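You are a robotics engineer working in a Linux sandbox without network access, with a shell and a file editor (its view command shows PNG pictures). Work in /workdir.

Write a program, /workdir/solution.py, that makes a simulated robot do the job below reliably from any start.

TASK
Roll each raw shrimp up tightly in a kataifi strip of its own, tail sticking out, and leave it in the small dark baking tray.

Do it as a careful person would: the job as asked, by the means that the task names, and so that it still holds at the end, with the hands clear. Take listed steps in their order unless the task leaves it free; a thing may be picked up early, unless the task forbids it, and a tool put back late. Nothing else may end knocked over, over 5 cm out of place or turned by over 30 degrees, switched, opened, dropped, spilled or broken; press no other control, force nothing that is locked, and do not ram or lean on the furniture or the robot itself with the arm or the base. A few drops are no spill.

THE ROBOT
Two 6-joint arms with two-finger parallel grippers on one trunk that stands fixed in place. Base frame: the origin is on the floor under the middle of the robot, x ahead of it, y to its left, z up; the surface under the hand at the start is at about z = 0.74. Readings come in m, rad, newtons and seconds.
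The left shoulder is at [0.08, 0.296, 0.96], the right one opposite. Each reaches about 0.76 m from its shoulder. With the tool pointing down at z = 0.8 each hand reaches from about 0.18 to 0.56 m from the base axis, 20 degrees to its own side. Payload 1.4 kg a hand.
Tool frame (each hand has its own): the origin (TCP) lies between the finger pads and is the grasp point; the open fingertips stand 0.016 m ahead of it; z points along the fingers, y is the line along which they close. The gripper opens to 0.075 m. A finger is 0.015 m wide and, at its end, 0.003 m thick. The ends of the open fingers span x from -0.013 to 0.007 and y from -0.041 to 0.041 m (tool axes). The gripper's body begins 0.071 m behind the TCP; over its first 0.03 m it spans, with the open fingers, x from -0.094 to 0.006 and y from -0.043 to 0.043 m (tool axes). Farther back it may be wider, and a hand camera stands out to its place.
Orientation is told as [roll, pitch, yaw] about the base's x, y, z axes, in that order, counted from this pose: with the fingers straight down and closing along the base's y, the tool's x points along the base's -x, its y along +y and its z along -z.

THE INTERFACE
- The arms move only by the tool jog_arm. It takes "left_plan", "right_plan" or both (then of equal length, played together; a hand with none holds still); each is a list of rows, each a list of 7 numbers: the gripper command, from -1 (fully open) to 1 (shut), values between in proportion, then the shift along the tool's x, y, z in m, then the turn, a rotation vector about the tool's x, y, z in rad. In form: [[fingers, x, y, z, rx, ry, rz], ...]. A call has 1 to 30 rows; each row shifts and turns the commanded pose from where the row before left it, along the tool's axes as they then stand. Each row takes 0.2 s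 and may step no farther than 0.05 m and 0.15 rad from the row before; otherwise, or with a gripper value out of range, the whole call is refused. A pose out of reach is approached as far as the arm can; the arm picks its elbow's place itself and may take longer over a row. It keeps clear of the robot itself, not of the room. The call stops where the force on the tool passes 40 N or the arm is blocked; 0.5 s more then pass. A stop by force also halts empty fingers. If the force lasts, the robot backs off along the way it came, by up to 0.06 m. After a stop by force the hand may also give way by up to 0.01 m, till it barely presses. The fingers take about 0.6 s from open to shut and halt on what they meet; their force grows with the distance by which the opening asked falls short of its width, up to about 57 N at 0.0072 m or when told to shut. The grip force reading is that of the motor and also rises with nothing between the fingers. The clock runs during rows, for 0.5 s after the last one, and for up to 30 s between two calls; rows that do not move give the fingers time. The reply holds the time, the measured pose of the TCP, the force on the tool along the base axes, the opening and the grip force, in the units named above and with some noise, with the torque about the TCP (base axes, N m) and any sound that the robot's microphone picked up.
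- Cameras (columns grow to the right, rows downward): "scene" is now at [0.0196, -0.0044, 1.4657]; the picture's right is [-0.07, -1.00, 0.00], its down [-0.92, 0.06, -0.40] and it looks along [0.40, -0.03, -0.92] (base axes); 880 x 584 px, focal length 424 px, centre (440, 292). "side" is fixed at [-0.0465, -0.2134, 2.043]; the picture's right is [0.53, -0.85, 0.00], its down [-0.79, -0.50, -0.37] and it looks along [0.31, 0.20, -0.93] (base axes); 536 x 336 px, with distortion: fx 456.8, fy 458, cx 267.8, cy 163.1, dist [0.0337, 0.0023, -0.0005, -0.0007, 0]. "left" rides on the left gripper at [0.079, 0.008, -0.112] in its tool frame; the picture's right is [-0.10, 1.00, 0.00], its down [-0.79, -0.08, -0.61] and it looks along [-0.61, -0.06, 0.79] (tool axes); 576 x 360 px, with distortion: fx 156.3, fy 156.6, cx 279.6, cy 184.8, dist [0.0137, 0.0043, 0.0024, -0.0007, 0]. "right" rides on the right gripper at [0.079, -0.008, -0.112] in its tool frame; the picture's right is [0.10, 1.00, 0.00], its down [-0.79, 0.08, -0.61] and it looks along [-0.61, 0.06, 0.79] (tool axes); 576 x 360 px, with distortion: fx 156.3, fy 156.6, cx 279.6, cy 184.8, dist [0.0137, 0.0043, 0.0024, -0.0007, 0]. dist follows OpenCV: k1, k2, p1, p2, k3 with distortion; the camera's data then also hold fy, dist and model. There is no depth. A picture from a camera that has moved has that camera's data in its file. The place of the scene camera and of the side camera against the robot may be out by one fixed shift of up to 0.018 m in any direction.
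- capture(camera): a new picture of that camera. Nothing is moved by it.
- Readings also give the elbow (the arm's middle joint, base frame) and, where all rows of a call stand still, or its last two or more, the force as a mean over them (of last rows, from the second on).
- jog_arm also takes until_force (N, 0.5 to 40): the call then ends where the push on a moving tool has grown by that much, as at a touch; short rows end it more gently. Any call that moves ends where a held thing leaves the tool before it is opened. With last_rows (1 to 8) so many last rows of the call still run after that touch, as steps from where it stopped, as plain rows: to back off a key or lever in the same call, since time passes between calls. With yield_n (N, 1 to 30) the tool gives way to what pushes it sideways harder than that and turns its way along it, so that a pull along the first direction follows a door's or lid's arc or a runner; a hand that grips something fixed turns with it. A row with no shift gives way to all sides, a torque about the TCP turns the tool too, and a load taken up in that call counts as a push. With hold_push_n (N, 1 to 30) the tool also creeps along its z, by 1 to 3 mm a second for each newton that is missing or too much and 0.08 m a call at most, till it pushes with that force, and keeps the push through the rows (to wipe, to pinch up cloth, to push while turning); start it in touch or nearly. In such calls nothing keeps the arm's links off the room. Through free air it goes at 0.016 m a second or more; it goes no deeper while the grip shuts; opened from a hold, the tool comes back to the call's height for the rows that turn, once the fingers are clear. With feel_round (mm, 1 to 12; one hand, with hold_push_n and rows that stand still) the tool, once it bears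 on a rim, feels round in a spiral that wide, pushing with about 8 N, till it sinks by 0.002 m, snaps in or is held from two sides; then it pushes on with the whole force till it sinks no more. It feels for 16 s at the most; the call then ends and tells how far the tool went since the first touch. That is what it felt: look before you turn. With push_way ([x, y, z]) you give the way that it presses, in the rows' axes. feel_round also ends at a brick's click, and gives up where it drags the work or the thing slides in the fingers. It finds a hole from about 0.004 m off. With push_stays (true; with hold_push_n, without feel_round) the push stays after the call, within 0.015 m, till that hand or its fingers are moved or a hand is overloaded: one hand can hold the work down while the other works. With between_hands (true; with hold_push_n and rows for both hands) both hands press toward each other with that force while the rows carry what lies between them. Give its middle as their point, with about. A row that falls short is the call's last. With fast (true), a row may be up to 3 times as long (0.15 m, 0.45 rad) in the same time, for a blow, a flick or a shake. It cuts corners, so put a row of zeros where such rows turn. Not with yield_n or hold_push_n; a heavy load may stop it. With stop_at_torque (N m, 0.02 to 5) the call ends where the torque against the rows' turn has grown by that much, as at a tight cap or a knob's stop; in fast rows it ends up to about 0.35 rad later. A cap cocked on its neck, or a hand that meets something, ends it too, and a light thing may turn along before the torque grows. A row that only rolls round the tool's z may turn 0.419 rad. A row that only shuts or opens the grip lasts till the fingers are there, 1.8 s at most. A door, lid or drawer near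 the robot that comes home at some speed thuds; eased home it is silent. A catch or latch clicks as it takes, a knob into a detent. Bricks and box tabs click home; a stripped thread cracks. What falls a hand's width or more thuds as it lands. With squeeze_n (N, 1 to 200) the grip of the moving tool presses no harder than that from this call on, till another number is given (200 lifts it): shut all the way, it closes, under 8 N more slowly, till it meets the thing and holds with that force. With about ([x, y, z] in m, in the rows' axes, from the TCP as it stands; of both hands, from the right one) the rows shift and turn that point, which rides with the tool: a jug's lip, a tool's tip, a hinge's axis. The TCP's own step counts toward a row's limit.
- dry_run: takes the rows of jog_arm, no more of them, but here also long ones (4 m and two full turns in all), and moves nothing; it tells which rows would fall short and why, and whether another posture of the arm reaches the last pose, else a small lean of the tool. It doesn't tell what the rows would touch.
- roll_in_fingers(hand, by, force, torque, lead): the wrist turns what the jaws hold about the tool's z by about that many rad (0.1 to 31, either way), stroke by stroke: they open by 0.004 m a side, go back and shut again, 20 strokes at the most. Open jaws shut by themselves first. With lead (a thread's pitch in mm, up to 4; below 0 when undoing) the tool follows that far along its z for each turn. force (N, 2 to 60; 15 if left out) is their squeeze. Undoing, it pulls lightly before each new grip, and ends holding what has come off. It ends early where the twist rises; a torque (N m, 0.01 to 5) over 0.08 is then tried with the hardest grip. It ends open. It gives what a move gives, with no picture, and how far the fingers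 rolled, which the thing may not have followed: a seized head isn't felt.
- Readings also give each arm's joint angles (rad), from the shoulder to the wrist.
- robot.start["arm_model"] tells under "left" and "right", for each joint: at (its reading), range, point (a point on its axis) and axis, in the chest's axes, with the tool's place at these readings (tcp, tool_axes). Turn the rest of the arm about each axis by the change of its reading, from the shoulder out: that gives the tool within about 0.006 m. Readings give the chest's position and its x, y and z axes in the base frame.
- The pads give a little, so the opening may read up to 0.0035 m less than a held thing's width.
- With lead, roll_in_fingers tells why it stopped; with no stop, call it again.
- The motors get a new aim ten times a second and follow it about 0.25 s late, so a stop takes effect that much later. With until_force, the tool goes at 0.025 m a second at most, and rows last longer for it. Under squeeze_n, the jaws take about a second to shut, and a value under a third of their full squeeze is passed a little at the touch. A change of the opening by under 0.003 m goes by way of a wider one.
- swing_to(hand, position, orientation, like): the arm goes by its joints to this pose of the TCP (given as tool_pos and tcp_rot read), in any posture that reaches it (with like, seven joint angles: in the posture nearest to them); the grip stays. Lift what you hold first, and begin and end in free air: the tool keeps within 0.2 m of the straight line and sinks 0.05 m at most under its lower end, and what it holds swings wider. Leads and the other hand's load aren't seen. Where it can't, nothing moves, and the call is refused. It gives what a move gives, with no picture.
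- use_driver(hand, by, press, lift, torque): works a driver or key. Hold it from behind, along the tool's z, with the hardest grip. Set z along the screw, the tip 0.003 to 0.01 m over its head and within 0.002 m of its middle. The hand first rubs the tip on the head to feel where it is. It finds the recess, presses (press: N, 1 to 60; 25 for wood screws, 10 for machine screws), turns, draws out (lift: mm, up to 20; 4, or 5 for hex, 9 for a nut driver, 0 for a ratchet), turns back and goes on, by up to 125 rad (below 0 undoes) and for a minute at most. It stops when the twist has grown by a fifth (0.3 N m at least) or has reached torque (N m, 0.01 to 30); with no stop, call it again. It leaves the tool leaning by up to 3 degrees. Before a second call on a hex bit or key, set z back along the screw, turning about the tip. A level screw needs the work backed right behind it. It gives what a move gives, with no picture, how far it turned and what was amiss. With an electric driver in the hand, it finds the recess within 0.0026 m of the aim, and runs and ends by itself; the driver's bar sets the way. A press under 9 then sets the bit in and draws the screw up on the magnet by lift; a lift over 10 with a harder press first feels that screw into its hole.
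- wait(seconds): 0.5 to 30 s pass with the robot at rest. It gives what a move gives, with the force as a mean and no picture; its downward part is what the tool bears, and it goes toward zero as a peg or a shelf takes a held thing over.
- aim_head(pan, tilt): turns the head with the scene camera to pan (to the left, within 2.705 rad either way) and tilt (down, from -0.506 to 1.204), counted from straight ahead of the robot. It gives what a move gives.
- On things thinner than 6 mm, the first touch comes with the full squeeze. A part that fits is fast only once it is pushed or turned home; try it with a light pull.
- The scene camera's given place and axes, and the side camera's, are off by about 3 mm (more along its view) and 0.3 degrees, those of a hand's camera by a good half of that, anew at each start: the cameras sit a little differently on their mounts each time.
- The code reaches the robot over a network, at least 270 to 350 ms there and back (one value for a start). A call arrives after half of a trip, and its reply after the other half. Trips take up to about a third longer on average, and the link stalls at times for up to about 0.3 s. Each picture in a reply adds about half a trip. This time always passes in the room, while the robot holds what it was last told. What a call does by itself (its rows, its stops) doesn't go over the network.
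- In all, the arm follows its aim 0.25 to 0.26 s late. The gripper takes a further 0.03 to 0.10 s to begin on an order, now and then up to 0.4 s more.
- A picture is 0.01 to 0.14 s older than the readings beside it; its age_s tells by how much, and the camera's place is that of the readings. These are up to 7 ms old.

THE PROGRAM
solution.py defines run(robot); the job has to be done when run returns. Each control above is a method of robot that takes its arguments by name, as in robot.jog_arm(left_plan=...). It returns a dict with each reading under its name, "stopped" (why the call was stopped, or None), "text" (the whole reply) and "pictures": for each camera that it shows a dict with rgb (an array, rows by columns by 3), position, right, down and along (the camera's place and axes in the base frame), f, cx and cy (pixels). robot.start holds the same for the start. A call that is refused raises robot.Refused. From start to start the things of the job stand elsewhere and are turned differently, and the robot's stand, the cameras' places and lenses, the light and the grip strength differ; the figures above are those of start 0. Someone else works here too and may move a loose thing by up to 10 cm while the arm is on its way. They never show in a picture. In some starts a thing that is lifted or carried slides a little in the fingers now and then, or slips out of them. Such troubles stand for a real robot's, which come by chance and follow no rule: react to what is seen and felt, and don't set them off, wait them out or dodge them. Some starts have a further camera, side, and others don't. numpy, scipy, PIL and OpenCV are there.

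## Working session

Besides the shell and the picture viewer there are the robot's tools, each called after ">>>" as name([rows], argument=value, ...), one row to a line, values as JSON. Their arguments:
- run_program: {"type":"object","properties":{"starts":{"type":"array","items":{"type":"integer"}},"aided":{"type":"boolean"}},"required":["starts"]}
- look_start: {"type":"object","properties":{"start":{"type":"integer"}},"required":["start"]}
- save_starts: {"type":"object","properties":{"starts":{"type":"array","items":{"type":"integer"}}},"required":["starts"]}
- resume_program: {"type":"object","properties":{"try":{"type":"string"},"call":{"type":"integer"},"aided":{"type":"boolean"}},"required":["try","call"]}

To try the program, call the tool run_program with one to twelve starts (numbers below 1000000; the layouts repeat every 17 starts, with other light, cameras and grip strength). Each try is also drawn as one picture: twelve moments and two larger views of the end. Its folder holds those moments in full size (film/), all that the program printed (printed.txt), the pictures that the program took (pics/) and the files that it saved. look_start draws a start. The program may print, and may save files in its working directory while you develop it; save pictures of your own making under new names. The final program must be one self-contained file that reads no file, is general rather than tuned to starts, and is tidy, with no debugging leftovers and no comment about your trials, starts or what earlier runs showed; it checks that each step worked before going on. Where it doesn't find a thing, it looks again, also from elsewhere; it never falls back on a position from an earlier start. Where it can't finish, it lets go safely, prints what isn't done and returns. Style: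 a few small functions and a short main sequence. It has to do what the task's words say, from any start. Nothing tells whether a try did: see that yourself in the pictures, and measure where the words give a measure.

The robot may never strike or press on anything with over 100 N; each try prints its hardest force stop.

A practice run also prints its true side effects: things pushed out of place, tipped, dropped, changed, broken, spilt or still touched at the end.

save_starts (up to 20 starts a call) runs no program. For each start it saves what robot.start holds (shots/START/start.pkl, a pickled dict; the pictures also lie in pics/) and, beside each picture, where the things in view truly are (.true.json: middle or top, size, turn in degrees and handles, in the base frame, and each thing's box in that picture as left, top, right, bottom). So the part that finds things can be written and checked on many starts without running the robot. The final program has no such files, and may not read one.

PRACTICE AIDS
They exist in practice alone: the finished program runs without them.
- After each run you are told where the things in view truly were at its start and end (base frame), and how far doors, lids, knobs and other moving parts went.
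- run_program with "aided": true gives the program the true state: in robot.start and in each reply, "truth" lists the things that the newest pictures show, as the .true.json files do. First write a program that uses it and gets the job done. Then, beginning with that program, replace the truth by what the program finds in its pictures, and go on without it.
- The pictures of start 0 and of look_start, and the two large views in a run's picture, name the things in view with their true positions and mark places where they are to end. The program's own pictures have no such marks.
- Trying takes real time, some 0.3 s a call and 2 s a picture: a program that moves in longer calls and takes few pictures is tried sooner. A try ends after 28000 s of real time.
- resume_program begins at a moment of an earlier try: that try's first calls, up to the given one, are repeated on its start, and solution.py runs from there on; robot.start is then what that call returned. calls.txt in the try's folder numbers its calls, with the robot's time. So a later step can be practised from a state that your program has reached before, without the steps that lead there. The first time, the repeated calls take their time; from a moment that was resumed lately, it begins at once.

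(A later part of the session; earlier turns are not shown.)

```bash
cd /workdir/dev; wc -l p?_*.py v3.py; cat p0_head.py p1_arm.py; cat t.sh b.sh
```

```text
  213 p0_head.py
  255 p1_arm.py
  167 p2_see.py
  656 p3_roll.py
    1 v3.py
 1292 total
"""Roll each shrimp up in its own kataifi strip and leave the rolls in the baking tray."""
from functools import partial
from itertools import product

import cv2
import numpy as np
from scipy import ndimage
from scipy.spatial.transform import Rotation

rad = np.radians
UP = np.array([0.0, 0.0, 1.0])
DOWN_POSE = np.diag([-1.0, 1.0, -1.0])
TIP = np.array([-0.003, 0.0, 0.016])       # middle of the fingertips in the tool frame
HAND_CORNERS = np.array([[0.082, 0, -0.112], [-0.094, 0, -0.08], [0, 0.04, -0.08], [0, -0.04, -0.08]])   # camera and body
PLATE_EDGE = np.array([0.19, 0.872])       # they keep ahead of this x or above this z
SHOULDER_ROOM = 0.10                       # and this far from the arm's first joint
NEAREST_LANE = 0.308                       # least x at which a hand can work in the tray
OPEN = 0.075
WRIST_LAG = np.array([0, 0, 0, 0.45, 0.45, 0.45])          # in rows, behind the big joints
STICTION = rad([0.08, 0.2, 0.15, 0.5, 0.5, 0.5])
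OUTWARD = rad([0, 10, -18, 8, 0, 0])       # change of the joints that takes the hand away from the trunk
JOINT_MARGIN, LEAST_ELBOW, EASY_ELBOW = rad(3), rad(28), rad(48)
ERROR_SPREAD = np.repeat([0.01, 0.06, 0.012, 0.001, 0.003], 3)   # big joints, wrist, base, camera place, camera turn

COUNTER_Z, BOARD_Z = 0.740, 0.762
BOARD_SIZE = np.array([0.26, 0.30])
STRIP_LENGTH, STRIP_WIDTH, STRIP_THICK = 0.23, 0.038, 0.002
SHRIMP_RADIUS = 0.0105
GRIP_TO_HEAD, GRIP_TO_TAIL = 0.0265, 0.0685                # from the thickest part, which the strip goes round
SHRIMP_TINT = np.array([-0.07, -0.105])    # log red/green and log green/blue, against the counter's
SHADED_TINT = np.array([-0.055, -0.08])    # of a shrimp in the shade of a hand
STRIP_TINT = np.array([0.02, 0.235, 0.45])  # the same, and log brightness
TRAY_SIZE, TRAY_INSIDE = np.array([0.21, 0.17]), np.array([0.204, 0.164])
TRAY_FLOOR_Z, TRAY_RIM_Z = 0.744, 0.754
FLAP = 0.075                               # length of strip before the shrimp
FOLD_RADIUS = 0.0135                       # of a shrimp in its first layer
ROLL_RADIUS, LEAST_RADIUS = 0.0165, 0.014  # of a finished roll
HEAD_TURNS = ((0.0, 1.05), (0.2, 1.0), (-0.2, 1.1), (0.0, 0.9))
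OTHER_VIEWS = ((0, 0, 0.02), (0.02, 0.015, 0.03), (-0.015, -0.02, 0.03), (-0.03, 0, 0))   # shifts of a hand that looks again
GRIP_HEIGHT = 0.006                        # of the fingertips over what a gripped shrimp lies on
CARRY_DEPTH = 0.008                        # of the fingertips past the middle of a carried roll
TAILWARD = 0.005                           # it is held this far off its sleeve's middle, nearer to its balance
LEANS, ANY_LEANS, LOOK_TILT = rad([10, 15, 20, 25, 30, 5, 0]), rad(np.arange(-20, 36, 5)), rad(25)
PINCH_TILT, FOLD_TILT = rad(-6), rad(40)   # of a hand that takes the strip's end off the board, and over the shrimp
FIRST_TILT, LAST_TILT = rad(-18), rad(42)  # between which the hand turns a roll that it holds
SCOOP_TILTS = rad([-30, -24, -18, -14])    # of a hand that takes an end which overhangs the board, best first
CARRY_TILTS = ((-15, -10, -5, 0), (-15, 0, 20, -30), (0, -20, 20, -35))   # degrees, best first: to take, lift and carry a roll
PASSING_TILTS, SETTING_TILTS = (-10, 5, 20), (42, 35, 28)                 # and to set it on the board, or at the tray's wall
EASY_END = 0.43                            # x at which a strip's far end is easily worked on
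WALL_GAP = 0.003                           # left between a roll and the tray's wall
CREEP = 0.008                              # by which a roll works its way toward the robot as it is wound
PINCH, DOUBLE_PINCH = 0.0012, 0.0022       # openings that hold one layer of strip, or two, without cutting into it
BITE = 0.022                               # length of a flat end that is pushed up between the fingers
WIPE_OPENINGS = (0.02, 0.03, 0.03, 0.03, 0.03)
BARE_WIDTH, WRAPPED_WIDTH = 0.0222, 0.02   # a grip on a bare shrimp is narrower than the one, on a roll wider than the other
GENTLE = 4                                 # squeeze on food, N


class Stuck(Exception):
    """A step that cannot be done."""


# ---------------------------------------------------------------- geometry

def turn(vector):
    return Rotation.from_rotvec(vector).as_matrix()


def turn_of(matrix):
    return Rotation.from_matrix(matrix).as_rotvec()


def unit(vector):
    return vector / np.linalg.norm(vector, axis=-1, keepdims=True)


def heading(angle):
    return np.array([np.cos(angle), np.sin(angle), 0.0])


def wrapped(angle, period=2 * np.pi):
    return (angle + period / 2) % period - period / 2


def squared_up(matrix):
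    u, _, vt = np.linalg.svd(matrix)
    return u @ vt


def pose(point, yaw, tilt=0.0, lean=0.0):
    """Fingertip place and attitude: tilt leans the hand along its closing line, lean toward its camera."""
    return np.array([*point, yaw, tilt, lean], float)


def raised(place, by):
    return place + np.r_[UP * by, 0, 0, 0]


def leaning(places, lean):
    return [np.r_[place[:5], lean] for place in places]


def attitude(place):
    return Rotation.from_euler("ZXY", [place[3], -place[4], -place[5]]).as_matrix() @ DOWN_POSE


class Frame:
    """A level frame: a point, and a heading along which its first axis runs."""

    def __init__(self, point, yaw):
        self.point, self.yaw = np.array(point, float), float(yaw)
        self.axes = turn(UP * yaw)

    def at(self, along=0.0, across=0.0, up=0.0):
        return self.point + self.axes @ [along, across, up]

    def local(self, points):
        return (points - self.point) @ self.axes


class View:
    """A picture with the place and the lens of its camera."""

    def __init__(self, picture):
        self.rgb = np.asarray(picture["rgb"], np.float32)
        self.position = np.array(picture["position"], float)
        self.axes = squared_up(np.array([picture["right"], picture["down"], picture["along"]], float).T)
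        self.lens = np.array([[picture["f"], 0, picture["cx"]], [0, picture.get("fy", picture["f"]), picture["cy"]],
                              [0, 0, 1]], float)
        self.distortion = np.array(picture.get("dist", np.zeros(5)), float)
        self.white = np.zeros(3)

    def pixels(self, points):
        x, y, z = np.moveaxis((points - self.position) @ self.axes, -1, 0)
        x, y = (np.clip(v / np.maximum(z, 1e-4), -3, 3) for v in (x, y))
        k1, k2, p1, p2, k3 = self.distortion
        r2 = x * x + y * y
        gain = 1 + r2 * (k1 + r2 * (k2 + r2 * k3))
        x, y = x * gain + 2 * p1 * x * y + p2 * (r2 + 2 * x * x), y * gain + p1 * (r2 + 2 * y * y) + 2 * p2 * x * y
        return np.stack([x, y], -1) * self.lens.diagonal()[:2] + self.lens[:2, 2]

    def rays(self, pixels):
        """Directions through these pixels, in the camera's own axes."""
        flat = cv2.undistortPoints(np.float64(pixels).reshape(-1, 1, 2), self.lens, self.distortion)[:, 0]
        return np.c_[flat, np.ones(len(flat))]

    def colours(self, points):
        """Colours seen at a grid of points; black outside the picture."""
        return cv2.remap(self.rgb, self.pixels(points).astype(np.float32), None, cv2.INTER_LINEAR)

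    def tints(self, points):
        return tint_of(self.colours(points)) - self.white


def tint_of(rgb):
    """Red against green, green against blue, and brightness, as logarithms."""
    return np.log(rgb + 4) @ np.float32([[1, 0, 0], [-1, 1, 1], [0, -1, 0]])


def grid(frame, along, across, cell):
    """Points of a level grid in this frame, between the given bounds."""
    a, b = np.meshgrid(np.arange(*along, cell), np.arange(*across, cell), indexing="ij")
    return frame.point + a[..., None] * frame.axes[:, 0] + b[..., None] * frame.axes[:, 1]


def board_corners(board, margin=0.0):
    return np.array([board.at(*(BOARD_SIZE / 2 + margin) * signs) for signs in ((-1, -1), (1, -1), (1, 1), (-1, 1))])


def board_edges(view, board, reach):
    """Where the wood ends within so many pixels of the board's sides: their numbers, and rays in the camera's axes."""
    wood = view.colours(grid(board, (-0.1, 0.1), (-0.12, 0.12), 0.005)).reshape(-1, 3)
    ratio = np.exp(0.45 * np.percentile(tint_of(wood[wood[:, 0] >= min(40, wood[:, 0].max())])[:, 0], 60))
    picture = cv2.GaussianBlur(view.rgb, (0, 0), 0.7)
    picture = picture[..., 0] - ratio * picture[..., 1]
    corners, steps, sides, pixels = board_corners(board), np.arange(-reach - 5, reach + 5.1, 0.5), [], [np.zeros((0, 2))]
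    for side, (start, end) in enumerate(zip(corners, np.roll(corners, -1, 0))):
        if np.cross(end - start, view.position - start)[2] < -0.001:
            continue                       # seen from outside, the board's flank blurs its edge
        line = view.pixels(start + np.linspace(0.04, 0.96, 60)[:, None] * (end - start))
        outward = unit(np.gradient(line, axis=0) + 1e-9) @ [[0, 1], [-1, 0]]
        spots = line[:, None] + steps[:, None] * outward[:, None]
        red = ndimage.map_coordinates(picture, spots[..., ::-1].transpose(2, 0, 1), order=1, cval=np.nan)
        spans = np.lib.stride_tricks.sliding_window_view(red, 21, axis=1)
        inner, outer = spans[..., 2:8].mean(2), spans[..., 13:].mean(2)
        beyond = np.fmax.accumulate(outer[:, ::-1], axis=1)[:, ::-1]
        drop = np.nan_to_num(inner - np.clip(outer + beyond, 0, None) + (spans[..., 9] - spans[..., 11]) / 2)
        for row, best in enumerate(drop.argmax(1)):
            high, low = inner[row, best], outer[row, best]
            if drop[row, best] > 8 and high > 8 and low < 0.25 * high and beyond[row, best] < 0.5 * high:
                past = np.clip((spans[row, best, 5:16] - low) / (high - low), 0, 1).sum() - 5.5
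                sides.append(side)
                pixels.append(spots[row, best + 10][None] + 0.5 * past * outward[row])
    return np.array(sides, int), unit(view.rays(np.vstack(pixels))) if sides else np.zeros((0, 3))


def edge_misses(position, axes, sides, rays, board):
    """The angles by which these rays of a camera pass their sides of the board."""
    corners = board_corners(board) - position
    return np.sum(rays @ axes.T * unit(np.cross(np.roll(corners, -1, 0), corners))[sides], axis=1)


def robust_fit(misses, values, spread, scales):
    """The values that make most misses small; spread tells how far from zero each is expected."""
    for scale in scales:
        now = misses(values)
        slopes = np.array([misses(values + 1e-6 * e) - now for e in np.eye(len(values))]).T / 1e-6
        weights = 1 / (1 + (now / scale) ** 2) ** 2 / 0.025 ** 2
        values = values - np.linalg.solve(slopes.T @ (slopes * weights[:, None]) + np.diag(spread ** -2.0),
                                          slopes.T @ (weights * now) + values / spread ** 2)
    return values


# ---------------------------------------------------------------- the arms

class Arm:
    """One arm, steered by where its fingertips truly are."""

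    def __init__(self, robot, name):
        self.robot, self.name = robot, name
        self.side = 1 if name == "left" else -1
        model, chest = robot.start["arm_model"][name], np.array(robot.start["chest position"])
        self.used = np.linalg.norm(model["axis"], axis=1) > 0.5
        self.zero, ranges, self.axes = (np.array(model[k])[self.used] for k in ("at", "range", "axis"))
        self.limits = np.array([ranges[:, 0] + JOINT_MARGIN, ranges[:, 1] - JOINT_MARGIN])
        self.limits[0, 2] = LEAST_ELBOW
        self.pivots = np.array(model["point"])[self.used] + chest
        self.tool = np.array(model["tcp"]) + chest, squared_up(np.array(model["tool_axes"]).T)
        self.lever = self.forward(np.array([0, 0.4, 1.5, 1.24, 1.57, 0]))[2][:3, 3:]
        self.error = np.zeros(15)          # true minus read, in the order of ERROR_SPREAD
        self.sightings = []                # joint angles, with the board's outline as seen from there
        self.sag = np.zeros(6)             # commanded minus reached joint angles
        self.opening = OPEN
        self.white = np.zeros(3)
        self.read(robot.start)
        self.restart()
        view, (point, axes) = View(robot.start["pictures"][name]), self.aim
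        self.mount = axes.T @ (view.position - point), axes.T @ view.axes

    def read(self, reply):
        self.reply, self.width = reply, reply[self.name + "_width"]
        axes = Rotation.from_euler("xyz", reply[self.name + "_tcp_rot"]).as_matrix() @ DOWN_POSE
        self.joints = self.inverse(reply[self.name + "_tool_pos"], axes, np.array(reply[self.name + "_joint angles"])[self.used])[0]

    def restart(self):
        """Go on from the measured pose, which a stop makes the commanded one."""
        self.aim = self.forward(self.joints)[:2]
        self.goal, self.going = self.joints, np.zeros(6)
        self.place = self.true_place(self.joints)

    def forward(self, joints):
        """TCP, tool axes and Jacobian at these joint angles."""
        axes, shift, hinges, pivots = np.eye(3), np.zeros(3), [], []
        for axis, pivot, step in zip(self.axes, self.pivots, turn(unit(self.axes) * (joints - self.zero)[:, None])):
            hinges.append(axes @ axis)
            pivots.append(axes @ pivot + shift)
            axes = axes @ step
            shift = pivots[-1] - axes @ pivot
        point = axes @ self.tool[0] + shift
        return point, axes @ self.tool[1], np.c_[np.cross(hinges, point - pivots), hinges].T

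    def inverse(self, point, axes, joints, low=-np.inf, high=np.inf):
        """Joint angles within these bounds for a TCP pose, and by how much they miss it. The attitude gives way first."""
        weight = np.repeat([1.0, 0.05], 3)
        for _ in range(30):
            here, turned, jacobian = self.forward(joints)
            miss = weight * np.r_[point - here, turn_of(axes @ turned.T)]
            jacobian = jacobian * weight[:, None]
            jacobian = jacobian * np.where(miss @ jacobian > 0, joints < high, joints > low)
            step = np.linalg.solve(jacobian.T @ jacobian + 1e-6 * np.eye(6), miss @ jacobian)
            if (longest := np.abs(step).max()) < 1e-4:
                break
            joints = np.clip(joints + step * min(1.0, 0.3 / longest), low, high)
        return joints, np.linalg.norm(miss)

    def solve(self, place, seed=None):
        """Joint readings that bring the fingertips to this pose, and by how much they miss it."""
        if seed is None:
            swing = -self.side * np.arctan2(*(place[:3] - self.pivots[0])[1::-1])
            seed = np.array([swing, 0.6, 1.5, 0.9, 1.5, wrapped(self.side * place[3] + swing)])
        axes, offset = attitude(place), self.error[:6]
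        joints, miss = self.inverse(place[:3] - axes @ TIP - self.base_shift(self.error), axes,
                                    np.clip(seed, *self.limits) + offset, *(self.limits + offset))
        return joints - offset, miss

    def cramped(self, joints):
        """Whether the hand is too near the trunk or the shoulder at these joint angles."""
        point, axes, _ = self.forward(joints)
        corners = point + HAND_CORNERS @ axes.T
        return np.any(np.all(corners[:, ::2] < PLATE_EDGE, axis=1) | (np.hypot(*(corners - self.pivots[0]).T[:2]) < SHOULDER_ROOM))

    def ease(self, *places):
        """The least bend of the elbow in these poses, as far as more helps; 0 if one is out of reach or cramped."""
        bend = EASY_ELBOW
        for place in places:
            joints, miss = self.solve(place)
            if miss > 5e-4 or self.cramped(joints):
                return 0.0
            bend = min(bend, joints[2])
        return bend

    def reaches(self, *places):
        return self.ease(*places) > 0

    def least_lean(self, *places, leans=LEANS):
        """The first lean with which all these poses are reached with ease, or else best; None if there is none."""
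        lean = max(leans, key=lambda lean: self.ease(*leaning(places, lean)))
        return lean if self.reaches(*leaning(places, lean)) else None

    def base_shift(self, error):
        """Wrist errors turn the hand but hardly shift the fingertips while they point down; this makes up for it."""
        return error[6:9] - self.lever @ error[3:6]

    def true_tool(self, joints, error):
        point, axes, _ = self.forward(joints + error[:6])
        return point + self.base_shift(error), axes

    def true_camera(self, joints, error):
        point, axes = self.true_tool(joints, error)
        return point + axes @ (self.mount[0] + error[9:12]), axes @ turn(error[12:]) @ self.mount[1]

    def true_place(self, joints):
        point, axes = self.true_tool(joints, self.error)
        yaw, tilt, lean = Rotation.from_matrix(axes @ DOWN_POSE).as_euler("ZXY")
        expected = self.side * (joints[5] - joints[0])
        return pose(point + axes @ TIP, expected + wrapped(yaw - expected), -tilt, -lean)

    def rows(self, goals, widths):
        """Rows that lead each joint by its lag and friction, so that the fingertips keep to the path."""
        goals = np.vstack([goals[:1], goals, goals[-1:], goals[-1:]])
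        speeds = (goals[2:] - goals[:-2]) / 2
        goals = (goals[2:] + 4 * goals[1:-1] + goals[:-2]) / 6
        rows = []
        for goal, speed, width in zip(goals, speeds, widths + widths[-1:]):
            self.going = np.clip(self.going + speed / STICTION, -1, 1)
            point, axes, _ = self.forward(goal + WRIST_LAG * speed + STICTION * self.going + self.sag)
            shift, swing = self.aim[1].T @ (point - self.aim[0]), turn_of(self.aim[1].T @ axes)
            parts = int(max(np.linalg.norm(shift) / 0.049, np.linalg.norm(swing) / 0.148)) + 1
            for part in range(parts):
                piece = turn(swing * part / parts).T @ shift / parts
                rows.append([float(1 - 2 * width / OPEN), *map(float, piece), *map(float, swing / parts)])
            self.aim = point, axes
        return rows

    def play(self, rows, **options):
        self.read(self.robot.jog_arm(**{self.name + "_plan": rows}, **options))
        if self.reply["stopped"] or "short" in self.reply["text"]:
            note("STOP", self.name, (self.reply["stopped"] or "")[:90], [l[60:190] for l in self.reply["text"].split("\n") if "short" in l]) #DBG
            self.restart()
            if "robot's body" in self.reply["text"]:
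                self.read(self.robot.jog_arm(**{self.name + "_plan": [[rows[0][0], *map(float, 0.03 * self.aim[1][0]), 0.0, 0.0, 0.0]]}))
                self.restart()
            return False
        return True

    def follow(self, goals, widths, free, thin=False):
        """Play these joint goals and openings, one for each row. True if nothing stopped the arm.

        A thin thing shifts in the fingers without being lost, so a stop for that reason does not end the move."""
        self.opening, place, first = widths[-1], self.place, 0
        while first < len(goals) - 1:
            count, before = 28, (self.aim, self.going)
            while len(rows := self.rows(goals[first:first + count + 1], widths[first:first + count + 1])) > 30:
                count, (self.aim, self.going) = count - 1, before
            if not self.play(rows):
                if not (thin and "left the tool" in (self.reply["stopped"] or "")):
                    return False
                count = 1 + np.abs(goals[first:first + count] - self.joints).sum(1).argmin()
            first += count
        self.goal, self.place = goals[-1], place
        if free:
            self.sag = np.clip(self.sag + 0.25 * np.clip(self.goal - self.joints, -0.02, 0.02), -0.05, 0.05)
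        return True

    def move(self, *places, opening=None, step=0.02, swing=0.07, free=False, thin=False):
        """Move along straight legs through these poses; an opening of 0 keeps the grip shut."""
        goals, widths, start = [self.goal], [self.opening], self.place
        openings, steps = (np.broadcast_to(v, len(places)) for v in (self.opening if opening is None else opening, step))
        for place, width, step in zip(places, openings, steps):
            leg, before = place - start, widths[-1]
            leg[3] = wrapped(leg[3])
            count = int(np.ceil(max(np.linalg.norm(leg[:3]) / step, np.linalg.norm(leg[3:]) / swing, 1e-9)))
            for share in np.arange(1, count + 1) / count:
                goal, miss = self.solve(start + share * leg, goals[-1])
                if miss > 0.03:
                    raise Stuck("the " + self.name + " hand's way leads out of its reach")
                goals.append(goal)
                widths.append(before + share * (width - before) if before else width)
            start = place
        self.place = start
        return self.follow(np.array(goals), widths, free, thin)

    def travel(self, place, opening=None, step=0.04):
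        """Go to a pose through free air, by the joints; the way bows outward where the hand would be cramped."""
        goal = self.solve(place)[0]
        count = int(max(np.abs(goal - self.goal).max() / 0.11, np.linalg.norm((place - self.place)[:3]) / step)) + 2
        goals = np.linspace(self.goal, goal, count + 1)
        if any(map(self.cramped, goals[1:-1])):
            note('BOWS', self.name, (self.place[:3] * 1000).round(), (place[:3] * 1000).round()) #DBG
            goals += np.sqrt(np.abs(np.sin(np.linspace(0, np.pi, count + 1))))[:, None] * OUTWARD
        self.place = place
        return self.follow(goals, [self.opening if opening is None else opening] * (count + 1), True)

    def feel(self, place):
        """Lower the fingers in small steps onto the surface expected at this pose. Returns the surface's height."""
        place = raised(place, self.corner(place) + 0.009)
        self.move(place, free=True)
        idle = self.reply[self.name + "_wrist_force"][2]
        for depth in np.arange(0.002, 0.03, 0.002):
            if not self.move(raised(place, -depth)) or self.reply[self.name + "_wrist_force"][2] > idle + 7:
                break
        return self.true_place(self.joints)[2] - self.corner(place)

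    def corner(self, place):
        """How far the lowest corner of a finger lies under the middle of the fingertips."""
        return self.opening / 2 * abs(np.sin(place[4])) + 0.0075 * abs(np.sin(place[5]))

    def grip(self, opening, force=200):
        """Set the opening; 0 shuts with this force. Returns the width reached."""
        self.opening = opening
        self.play([[1 - 2 * opening / OPEN] + [0.0] * 6] * 2, squeeze_n=force)
        return self.width

    def holds(self):
        return self.opening == 0 and self.width > 0.015

    def look(self):
        """A new view from the hand's camera, put at the place where that camera truly is."""
        before = 0
        for _ in range(4):                 # a picture is older than its readings, so it counts once the next one is alike
            view = View(self.robot.capture(camera=self.name)["pictures"][self.name])
            shades = np.log(cv2.resize(view.rgb[..., 1], None, fx=1 / 6, fy=1 / 6, interpolation=cv2.INTER_AREA) + 20)
            if np.std(shades - before) < 0.04:
                break
            before = shades
        axes = view.axes @ self.mount[1].T
        self.joints = self.inverse(view.position - axes @ self.mount[0], axes, self.joints)[0]
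        view.position, view.axes = self.true_camera(self.joints, self.error)
        view.white = self.white
        return view

    def seek(self, find, *hints):
        """What find makes of the hand's view, or None. The hand rises and shifts for further looks if need be."""
        home, found = self.place, find(self.look(), *hints)
        for shift in OTHER_VIEWS:
            if not found and self.reaches(place := home + np.r_[shift, 0, 0, 0]):
                self.move(place, free=True)
                found = find(self.look(), *hints)
        return found

    def learn_from(self, view, board):
        """Refit the arm's errors to all its views of the board. Returns how many edge points of this view fit."""
        self.sightings.append((self.joints, view))
        for reach in (35, 15, 8, 4) if len(self.sightings) < 4 else (10, 4):
            edges = []
            for joints, seen in self.sightings:
                seen.position, seen.axes = self.true_camera(joints, self.error)
                edges.append((joints, board_edges(seen, board, reach)))

            def misses(error):
                return np.concatenate([edge_misses(*self.true_camera(j, error), *found, board) for j, found in edges])

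            self.error = robust_fit(misses, self.error, ERROR_SPREAD, np.geomspace(reach / 150, reach / 600, 4))
        self.place = self.true_place(self.goal)
        view.position, view.axes = self.true_camera(self.joints, self.error)
        return np.sum(np.abs(edge_misses(view.position, view.axes, *edges[-1][1], board)) < 0.012)


cd /workdir/dev; cat p0_head.py p1_arm.py p2_see.py p3_roll.py | grep -v '#DBG' | sed 's/^def main(robot):/def run(robot):/' > ../solution.py
python3 -m pyflakes ../solution.py 2>/dev/null; python3 - <<'P'
import re,ast
s=open('/workdir/solution.py').read(); t=ast.parse(s)
names=set()
for n in ast.walk(t):
    if isinstance(n,(ast.FunctionDef,ast.ClassDef)): names.add(n.name)
for n in t.body:
    if isinstance(n,ast.Assign):
        for x in ast.walk(n.targets[0]):
            if isinstance(x,ast.Name): names.add(x.id)
print('unused:',[n for n in names if len(re.findall(r'\b'+n+r'\b',s))<2])
print(len(s.split('\n')),'lines; longest',max(map(len,s.split('\n'))))
P
cd /workdir/dev; cat p0_head.py p1_arm.py $(ls p2_*.py 2>/dev/null) p3_roll.py dbg.py $(echo $1 | tr , ' ') > ../solution.py; shift; [ -n "$1" ] && python3 fake.py "$@"
```

```bash
cd /workdir/dev; cat p2_see.py
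```

```text
# ---------------------------------------------------------------- seeing

def woodiness(tint):
    return np.clip(tint[..., 0] / 0.15, 0, 1)


def yellowness(tint):
    redder = tint[..., 0] - 0.36 * tint[..., 1]
    return np.clip(tint[..., 1] / 0.14 - 0.25, 0, 1) * np.clip(0.9 - redder / 0.09, 0, 1) * (redder > -0.2)


def darkness(tint):
    """High on the tray, low elsewhere, and zero where pastry or the picture's border hides what is there."""
    hidden = ndimage.binary_dilation((tint[..., 2] < -2.8) | (ndimage.median_filter(yellowness(tint), 5) > 0.45), iterations=2)
    return (np.clip(-(tint[..., 0] + tint[..., 1]) / 0.25, 0, 1) * (tint[..., 0] > -0.3) - 0.45) * ~hidden


def greyness(tint, grey):
    distance = np.linalg.norm((tint[..., :2] - grey) / [0.07, 0.085], axis=-1)
    return np.exp(-distance ** 4) * np.clip(tint[..., 2] / 0.4 + 3, 0, 1)


def box_outline(size, along, across):
    return np.maximum(np.abs(along) - size[0] / 2, np.abs(across) - size[1] / 2)


def shrimp_outline(along, across):
    radius = np.interp(along, [-0.053, -0.03, -0.005, 0.017], [0.0055, 0.008, 0.0102, 0.0097])
    return np.maximum(np.hypot(np.maximum(along - 0.017, 0), across) - radius, -0.053 - along)


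def matches(values, points, outline, half, band, angles):
    """Places where the values are high inside an outline and low in a band round it: (score, frame) pairs, best first."""
    cell = np.linalg.norm(points[1, 0] - points[0, 0])
    steps = np.arange(-int(half / cell), int(half / cell) + 1) * cell
    offsets = steps[:, None, None] * unit(points[1, 0] - points[0, 0]) + steps[None, :, None] * unit(points[0, 1] - points[0, 0])
    scores = []
    for angle in angles:
        distance = outline(offsets @ heading(angle), offsets @ heading(angle + np.pi / 2))
        inside, whole = (np.clip(0.5 - (distance - edge) / cell, 0, 1) for edge in (0, band))
        weights = inside / inside.sum() - (whole - inside) / max(np.sum(whole - inside), 1)
        scores.append(cv2.filter2D(np.float32(values), -1, np.float32(weights)))
    best, turns = np.max(scores, 0), np.argmax(scores, 0)
    peaks = np.argwhere(best == ndimage.maximum_filter(best, int(0.06 / cell)))
    return sorted(((best[i, j], Frame(points[i, j], angles[turns[i, j]])) for i, j in peaks), key=lambda match: -match[0])


def granite_tint(view, board):
    """The colour of the counter beside the board, against which all tints of this camera are told."""
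    points = grid(Frame(board.at(up=COUNTER_Z - BOARD_Z), board.yaw), (-0.16, 0.13), (-0.19, 0.19), 0.002)
    colours = view.colours(points)[box_outline(BOARD_SIZE, *board.local(points).transpose(2, 0, 1)[:2]) > 0.015]
    return np.median(tint_of(colours[colours.sum(1) > 30]), 0)


def find_board(view):
    """The board's top. The camera's height is put right by the board's known size."""
    points = grid(Frame(UP * BOARD_Z, 0), (0.17, 0.75), (-0.45, 0.45), 0.004)
    view.white = np.median(tint_of(view.colours(points[20:110, 15:-15])), (0, 1))
    score, board = matches(woodiness(view.tints(points)), points, partial(box_outline, BOARD_SIZE), 0.22, 0.02,
                           rad(np.arange(-30, 31, 2)))[0]
    if score < 0.35:
        return None
    for reach in (8, 3):
        sides, rays = board_edges(view, board, reach)

        def misses(change):
            moved = Frame(board.point + change[:3], board.yaw + change[3])
            return 3 * edge_misses(view.position, view.axes, sides, rays, moved)

        change = robust_fit(misses, np.zeros(4), np.array([0.02, 0.02, 0.012, 0.1]), np.geomspace(0.05, 0.01, 4))
        board = Frame(board.point + change[:3] * [1, 1, 0], board.yaw + change[3])
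        view.position[2] -= change[2]
    view.white = granite_tint(view, board)
    return board


def find_strips(view, board):
    """The middle of each strip that lies flat on the board, from right to left."""
    points = grid(board, (-0.19, 0.17), (-0.23, 0.19), 0.002)
    found = matches(yellowness(view.tints(points)), points, partial(box_outline, (STRIP_LENGTH, STRIP_WIDTH)), 0.135, 0.012,
                    rad(np.arange(-90, 90, 1)))
    return sorted((Lane(strip.point, strip.yaw) for score, strip in found[:2] if score > 0.5), key=lambda strip: strip.point[1])


def find_tray(view, board):
    points = grid(Frame(board.point * [1, 1, 0] + [0, 0, TRAY_RIM_Z], 0), (-0.3, 0.3), (-0.56, -0.1), 0.002)
    tint = view.tints(points)
    score, tray = matches(darkness(tint), points, partial(box_outline, TRAY_SIZE), 0.15, 0.015, rad(np.arange(-40, 41, 2)))[0]
    return Frame([*tray.point[:2], TRAY_FLOOR_Z], tray.yaw) if score > 0.35 else None


def find_shrimps(view, grey, around, size, cell, angles):
    """Bare shrimps near this point of a floor, clearest first: frames under their thickest part that point to the head."""
    points = grid(Frame(around + UP * SHRIMP_RADIUS, 0), (-size[0], size[0]), (-size[1], size[1]), cell)
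    found = matches(greyness(view.tints(points), grey), points, shrimp_outline, 0.065, 0.007, angles)
    return [(score, Frame(shrimp.at(up=-SHRIMP_RADIUS), shrimp.yaw)) for score, shrimp in found if score > 0.1]


def strip_white(view, strips):
    """The counter's tint for this camera, told from the strips that it sees."""
    colours = np.concatenate([view.colours(grid(strip, (-0.09, 0.09), (-0.01, 0.01), 0.002)).reshape(-1, 3) for strip in strips])
    colours = colours[colours.sum(1) > 0.5 * np.percentile(colours.sum(1), 90)]
    return np.median(tint_of(colours), 0) - STRIP_TINT


def end_outline(along, across):
    return np.maximum(np.abs(across) - STRIP_WIDTH / 2, -along)


def find_shrimp(view, near, swing):
    """The bare shrimp that lies close to this frame, along it within so many degrees, or None. In doubt it points the same way."""
    angles = near.yaw + rad(np.arange(-swing, swing, 3))
    found = [(score - doubt - np.linalg.norm(shrimp.point - near.point), shrimp) for flip, doubt in ((0, 0), (np.pi, 0.02))
             for score, shrimp in find_shrimps(view, SHADED_TINT, near.point, (0.075, 0.075), 0.0015, angles + flip) if score > 0.35]
    return max(found, key=lambda match: match[0])[1] if found else None


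def find_bare_shrimps(view, board):
    """Shrimps on the board or on the counter to its left, each with how clearly it shows."""
    middle, size = np.array([0.46, board.point[1] + 0.16, COUNTER_Z + 0.003]), np.array([0.29, 0.34])
    found = [(score, shrimp) for score, shrimp in find_shrimps(view, SHRIMP_TINT, middle, size, 0.002, rad(np.arange(0, 360, 5)))
             if score > 0.55 and np.all(np.abs(shrimp.point - middle)[:2] < size - 0.03) and np.hypot(*shrimp.point[:2]) > 0.25]
    for _, shrimp in found:
        if box_outline(BOARD_SIZE, *board.local(shrimp.point)[:2]) < 0.005:
            shrimp.point += (view.position - shrimp.point) * (BOARD_Z - middle[2]) / (view.position[2] - middle[2])
    return found


def find_end(view, lane, reach=0.035):
    """The lane, moved to where the end of its strip lies within this reach along it, or None."""
    points = grid(Frame(lane.at(up=STRIP_THICK), lane.yaw), (-0.035 - reach, 0.035 + reach), (-0.06, 0.06), 0.001)
    found = matches(yellowness(view.tints(points)), points, end_outline, 0.04, 0.008, lane.yaw + rad(np.arange(-6, 7, 2)))
    return next((Lane(end.at(up=-STRIP_THICK), lane.yaw) for score, end in found
                 if score > 0.4 and np.all(np.abs(lane.local(end.point)[:2]) < [reach, 0.035])), None)


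def pastry(view, points):
    """Which of these points show kataifi, and not just its mirror image in the tray."""
    tint = view.tints(points)
    yellow = ndimage.binary_opening(ndimage.median_filter(yellowness(tint), 3) > 0.45, np.ones((5, 5)))
    return yellow & (tint[..., 2] > np.median(tint[yellow, 2]) - 0.85) if yellow.any() else yellow


def find_roll(view, near, radius):
    """A lane that starts under the wrapped shrimp close to this one, or None. It tells where the strip's free end is."""
    ahead, _, above = near.local(view.position) - UP * radius
    points = grid(Frame(near.at(up=radius), near.yaw), (-0.06, 0.06), (-0.045, 0.045), 0.001)
    sleeve = pastry(view, points)
    back = np.argmax(ndimage.minimum_filter1d(sleeve.sum(1), 9, origin=-4) > 13)
    if not 3 < back < 90 or sleeve[back + 4:back + 24].sum(1).min() < 18:
        return None
    across = np.average(np.arange(90), weights=sleeve[back + 1:back + 7].sum(0))
    roll = Lane(points[back, int(across)] + near.axes @ [(radius + 0.002) * np.hypot(1, ahead / above), 0, -radius], near.yaw)
    flat = pastry(view, grid(Frame(roll.at(up=STRIP_THICK), near.yaw), (-0.01, 0.19), (-0.055, 0.055), 0.001))
    roll.loose = 0.001 * np.argmax(np.cumsum(np.minimum(flat.sum(1), 32) - 14)) - 0.01
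    return roll


def find_wall(view, wall, middle):
    """The lane from the tray's wall, moved to where the tray's rim now is, or None. The tray's middle lies so far across."""
    centre = Frame(wall.at(TRAY_INSIDE[1] / 2, middle, TRAY_RIM_Z - TRAY_FLOOR_Z), wall.yaw)
    points = grid(centre, (-0.15, 0.15), (-0.17, 0.17), 0.001)
    found = matches(darkness(view.tints(points)), points, partial(box_outline, TRAY_SIZE[::-1] + 0.004), 0.135, 0,
                    wall.yaw + rad(np.arange(-10, 10.1, 1)))
    Lane.score = next((score for score, tray in found if np.linalg.norm(tray.point - centre.point) < 0.035), 0) #DBG2
    return next((Lane(tray.at(-TRAY_INSIDE[1] / 2, -middle, TRAY_FLOOR_Z - TRAY_RIM_Z), tray.yaw) for score, tray in found
                 if score > 0.09 and np.linalg.norm(tray.point - centre.point) < 0.035), None)
```

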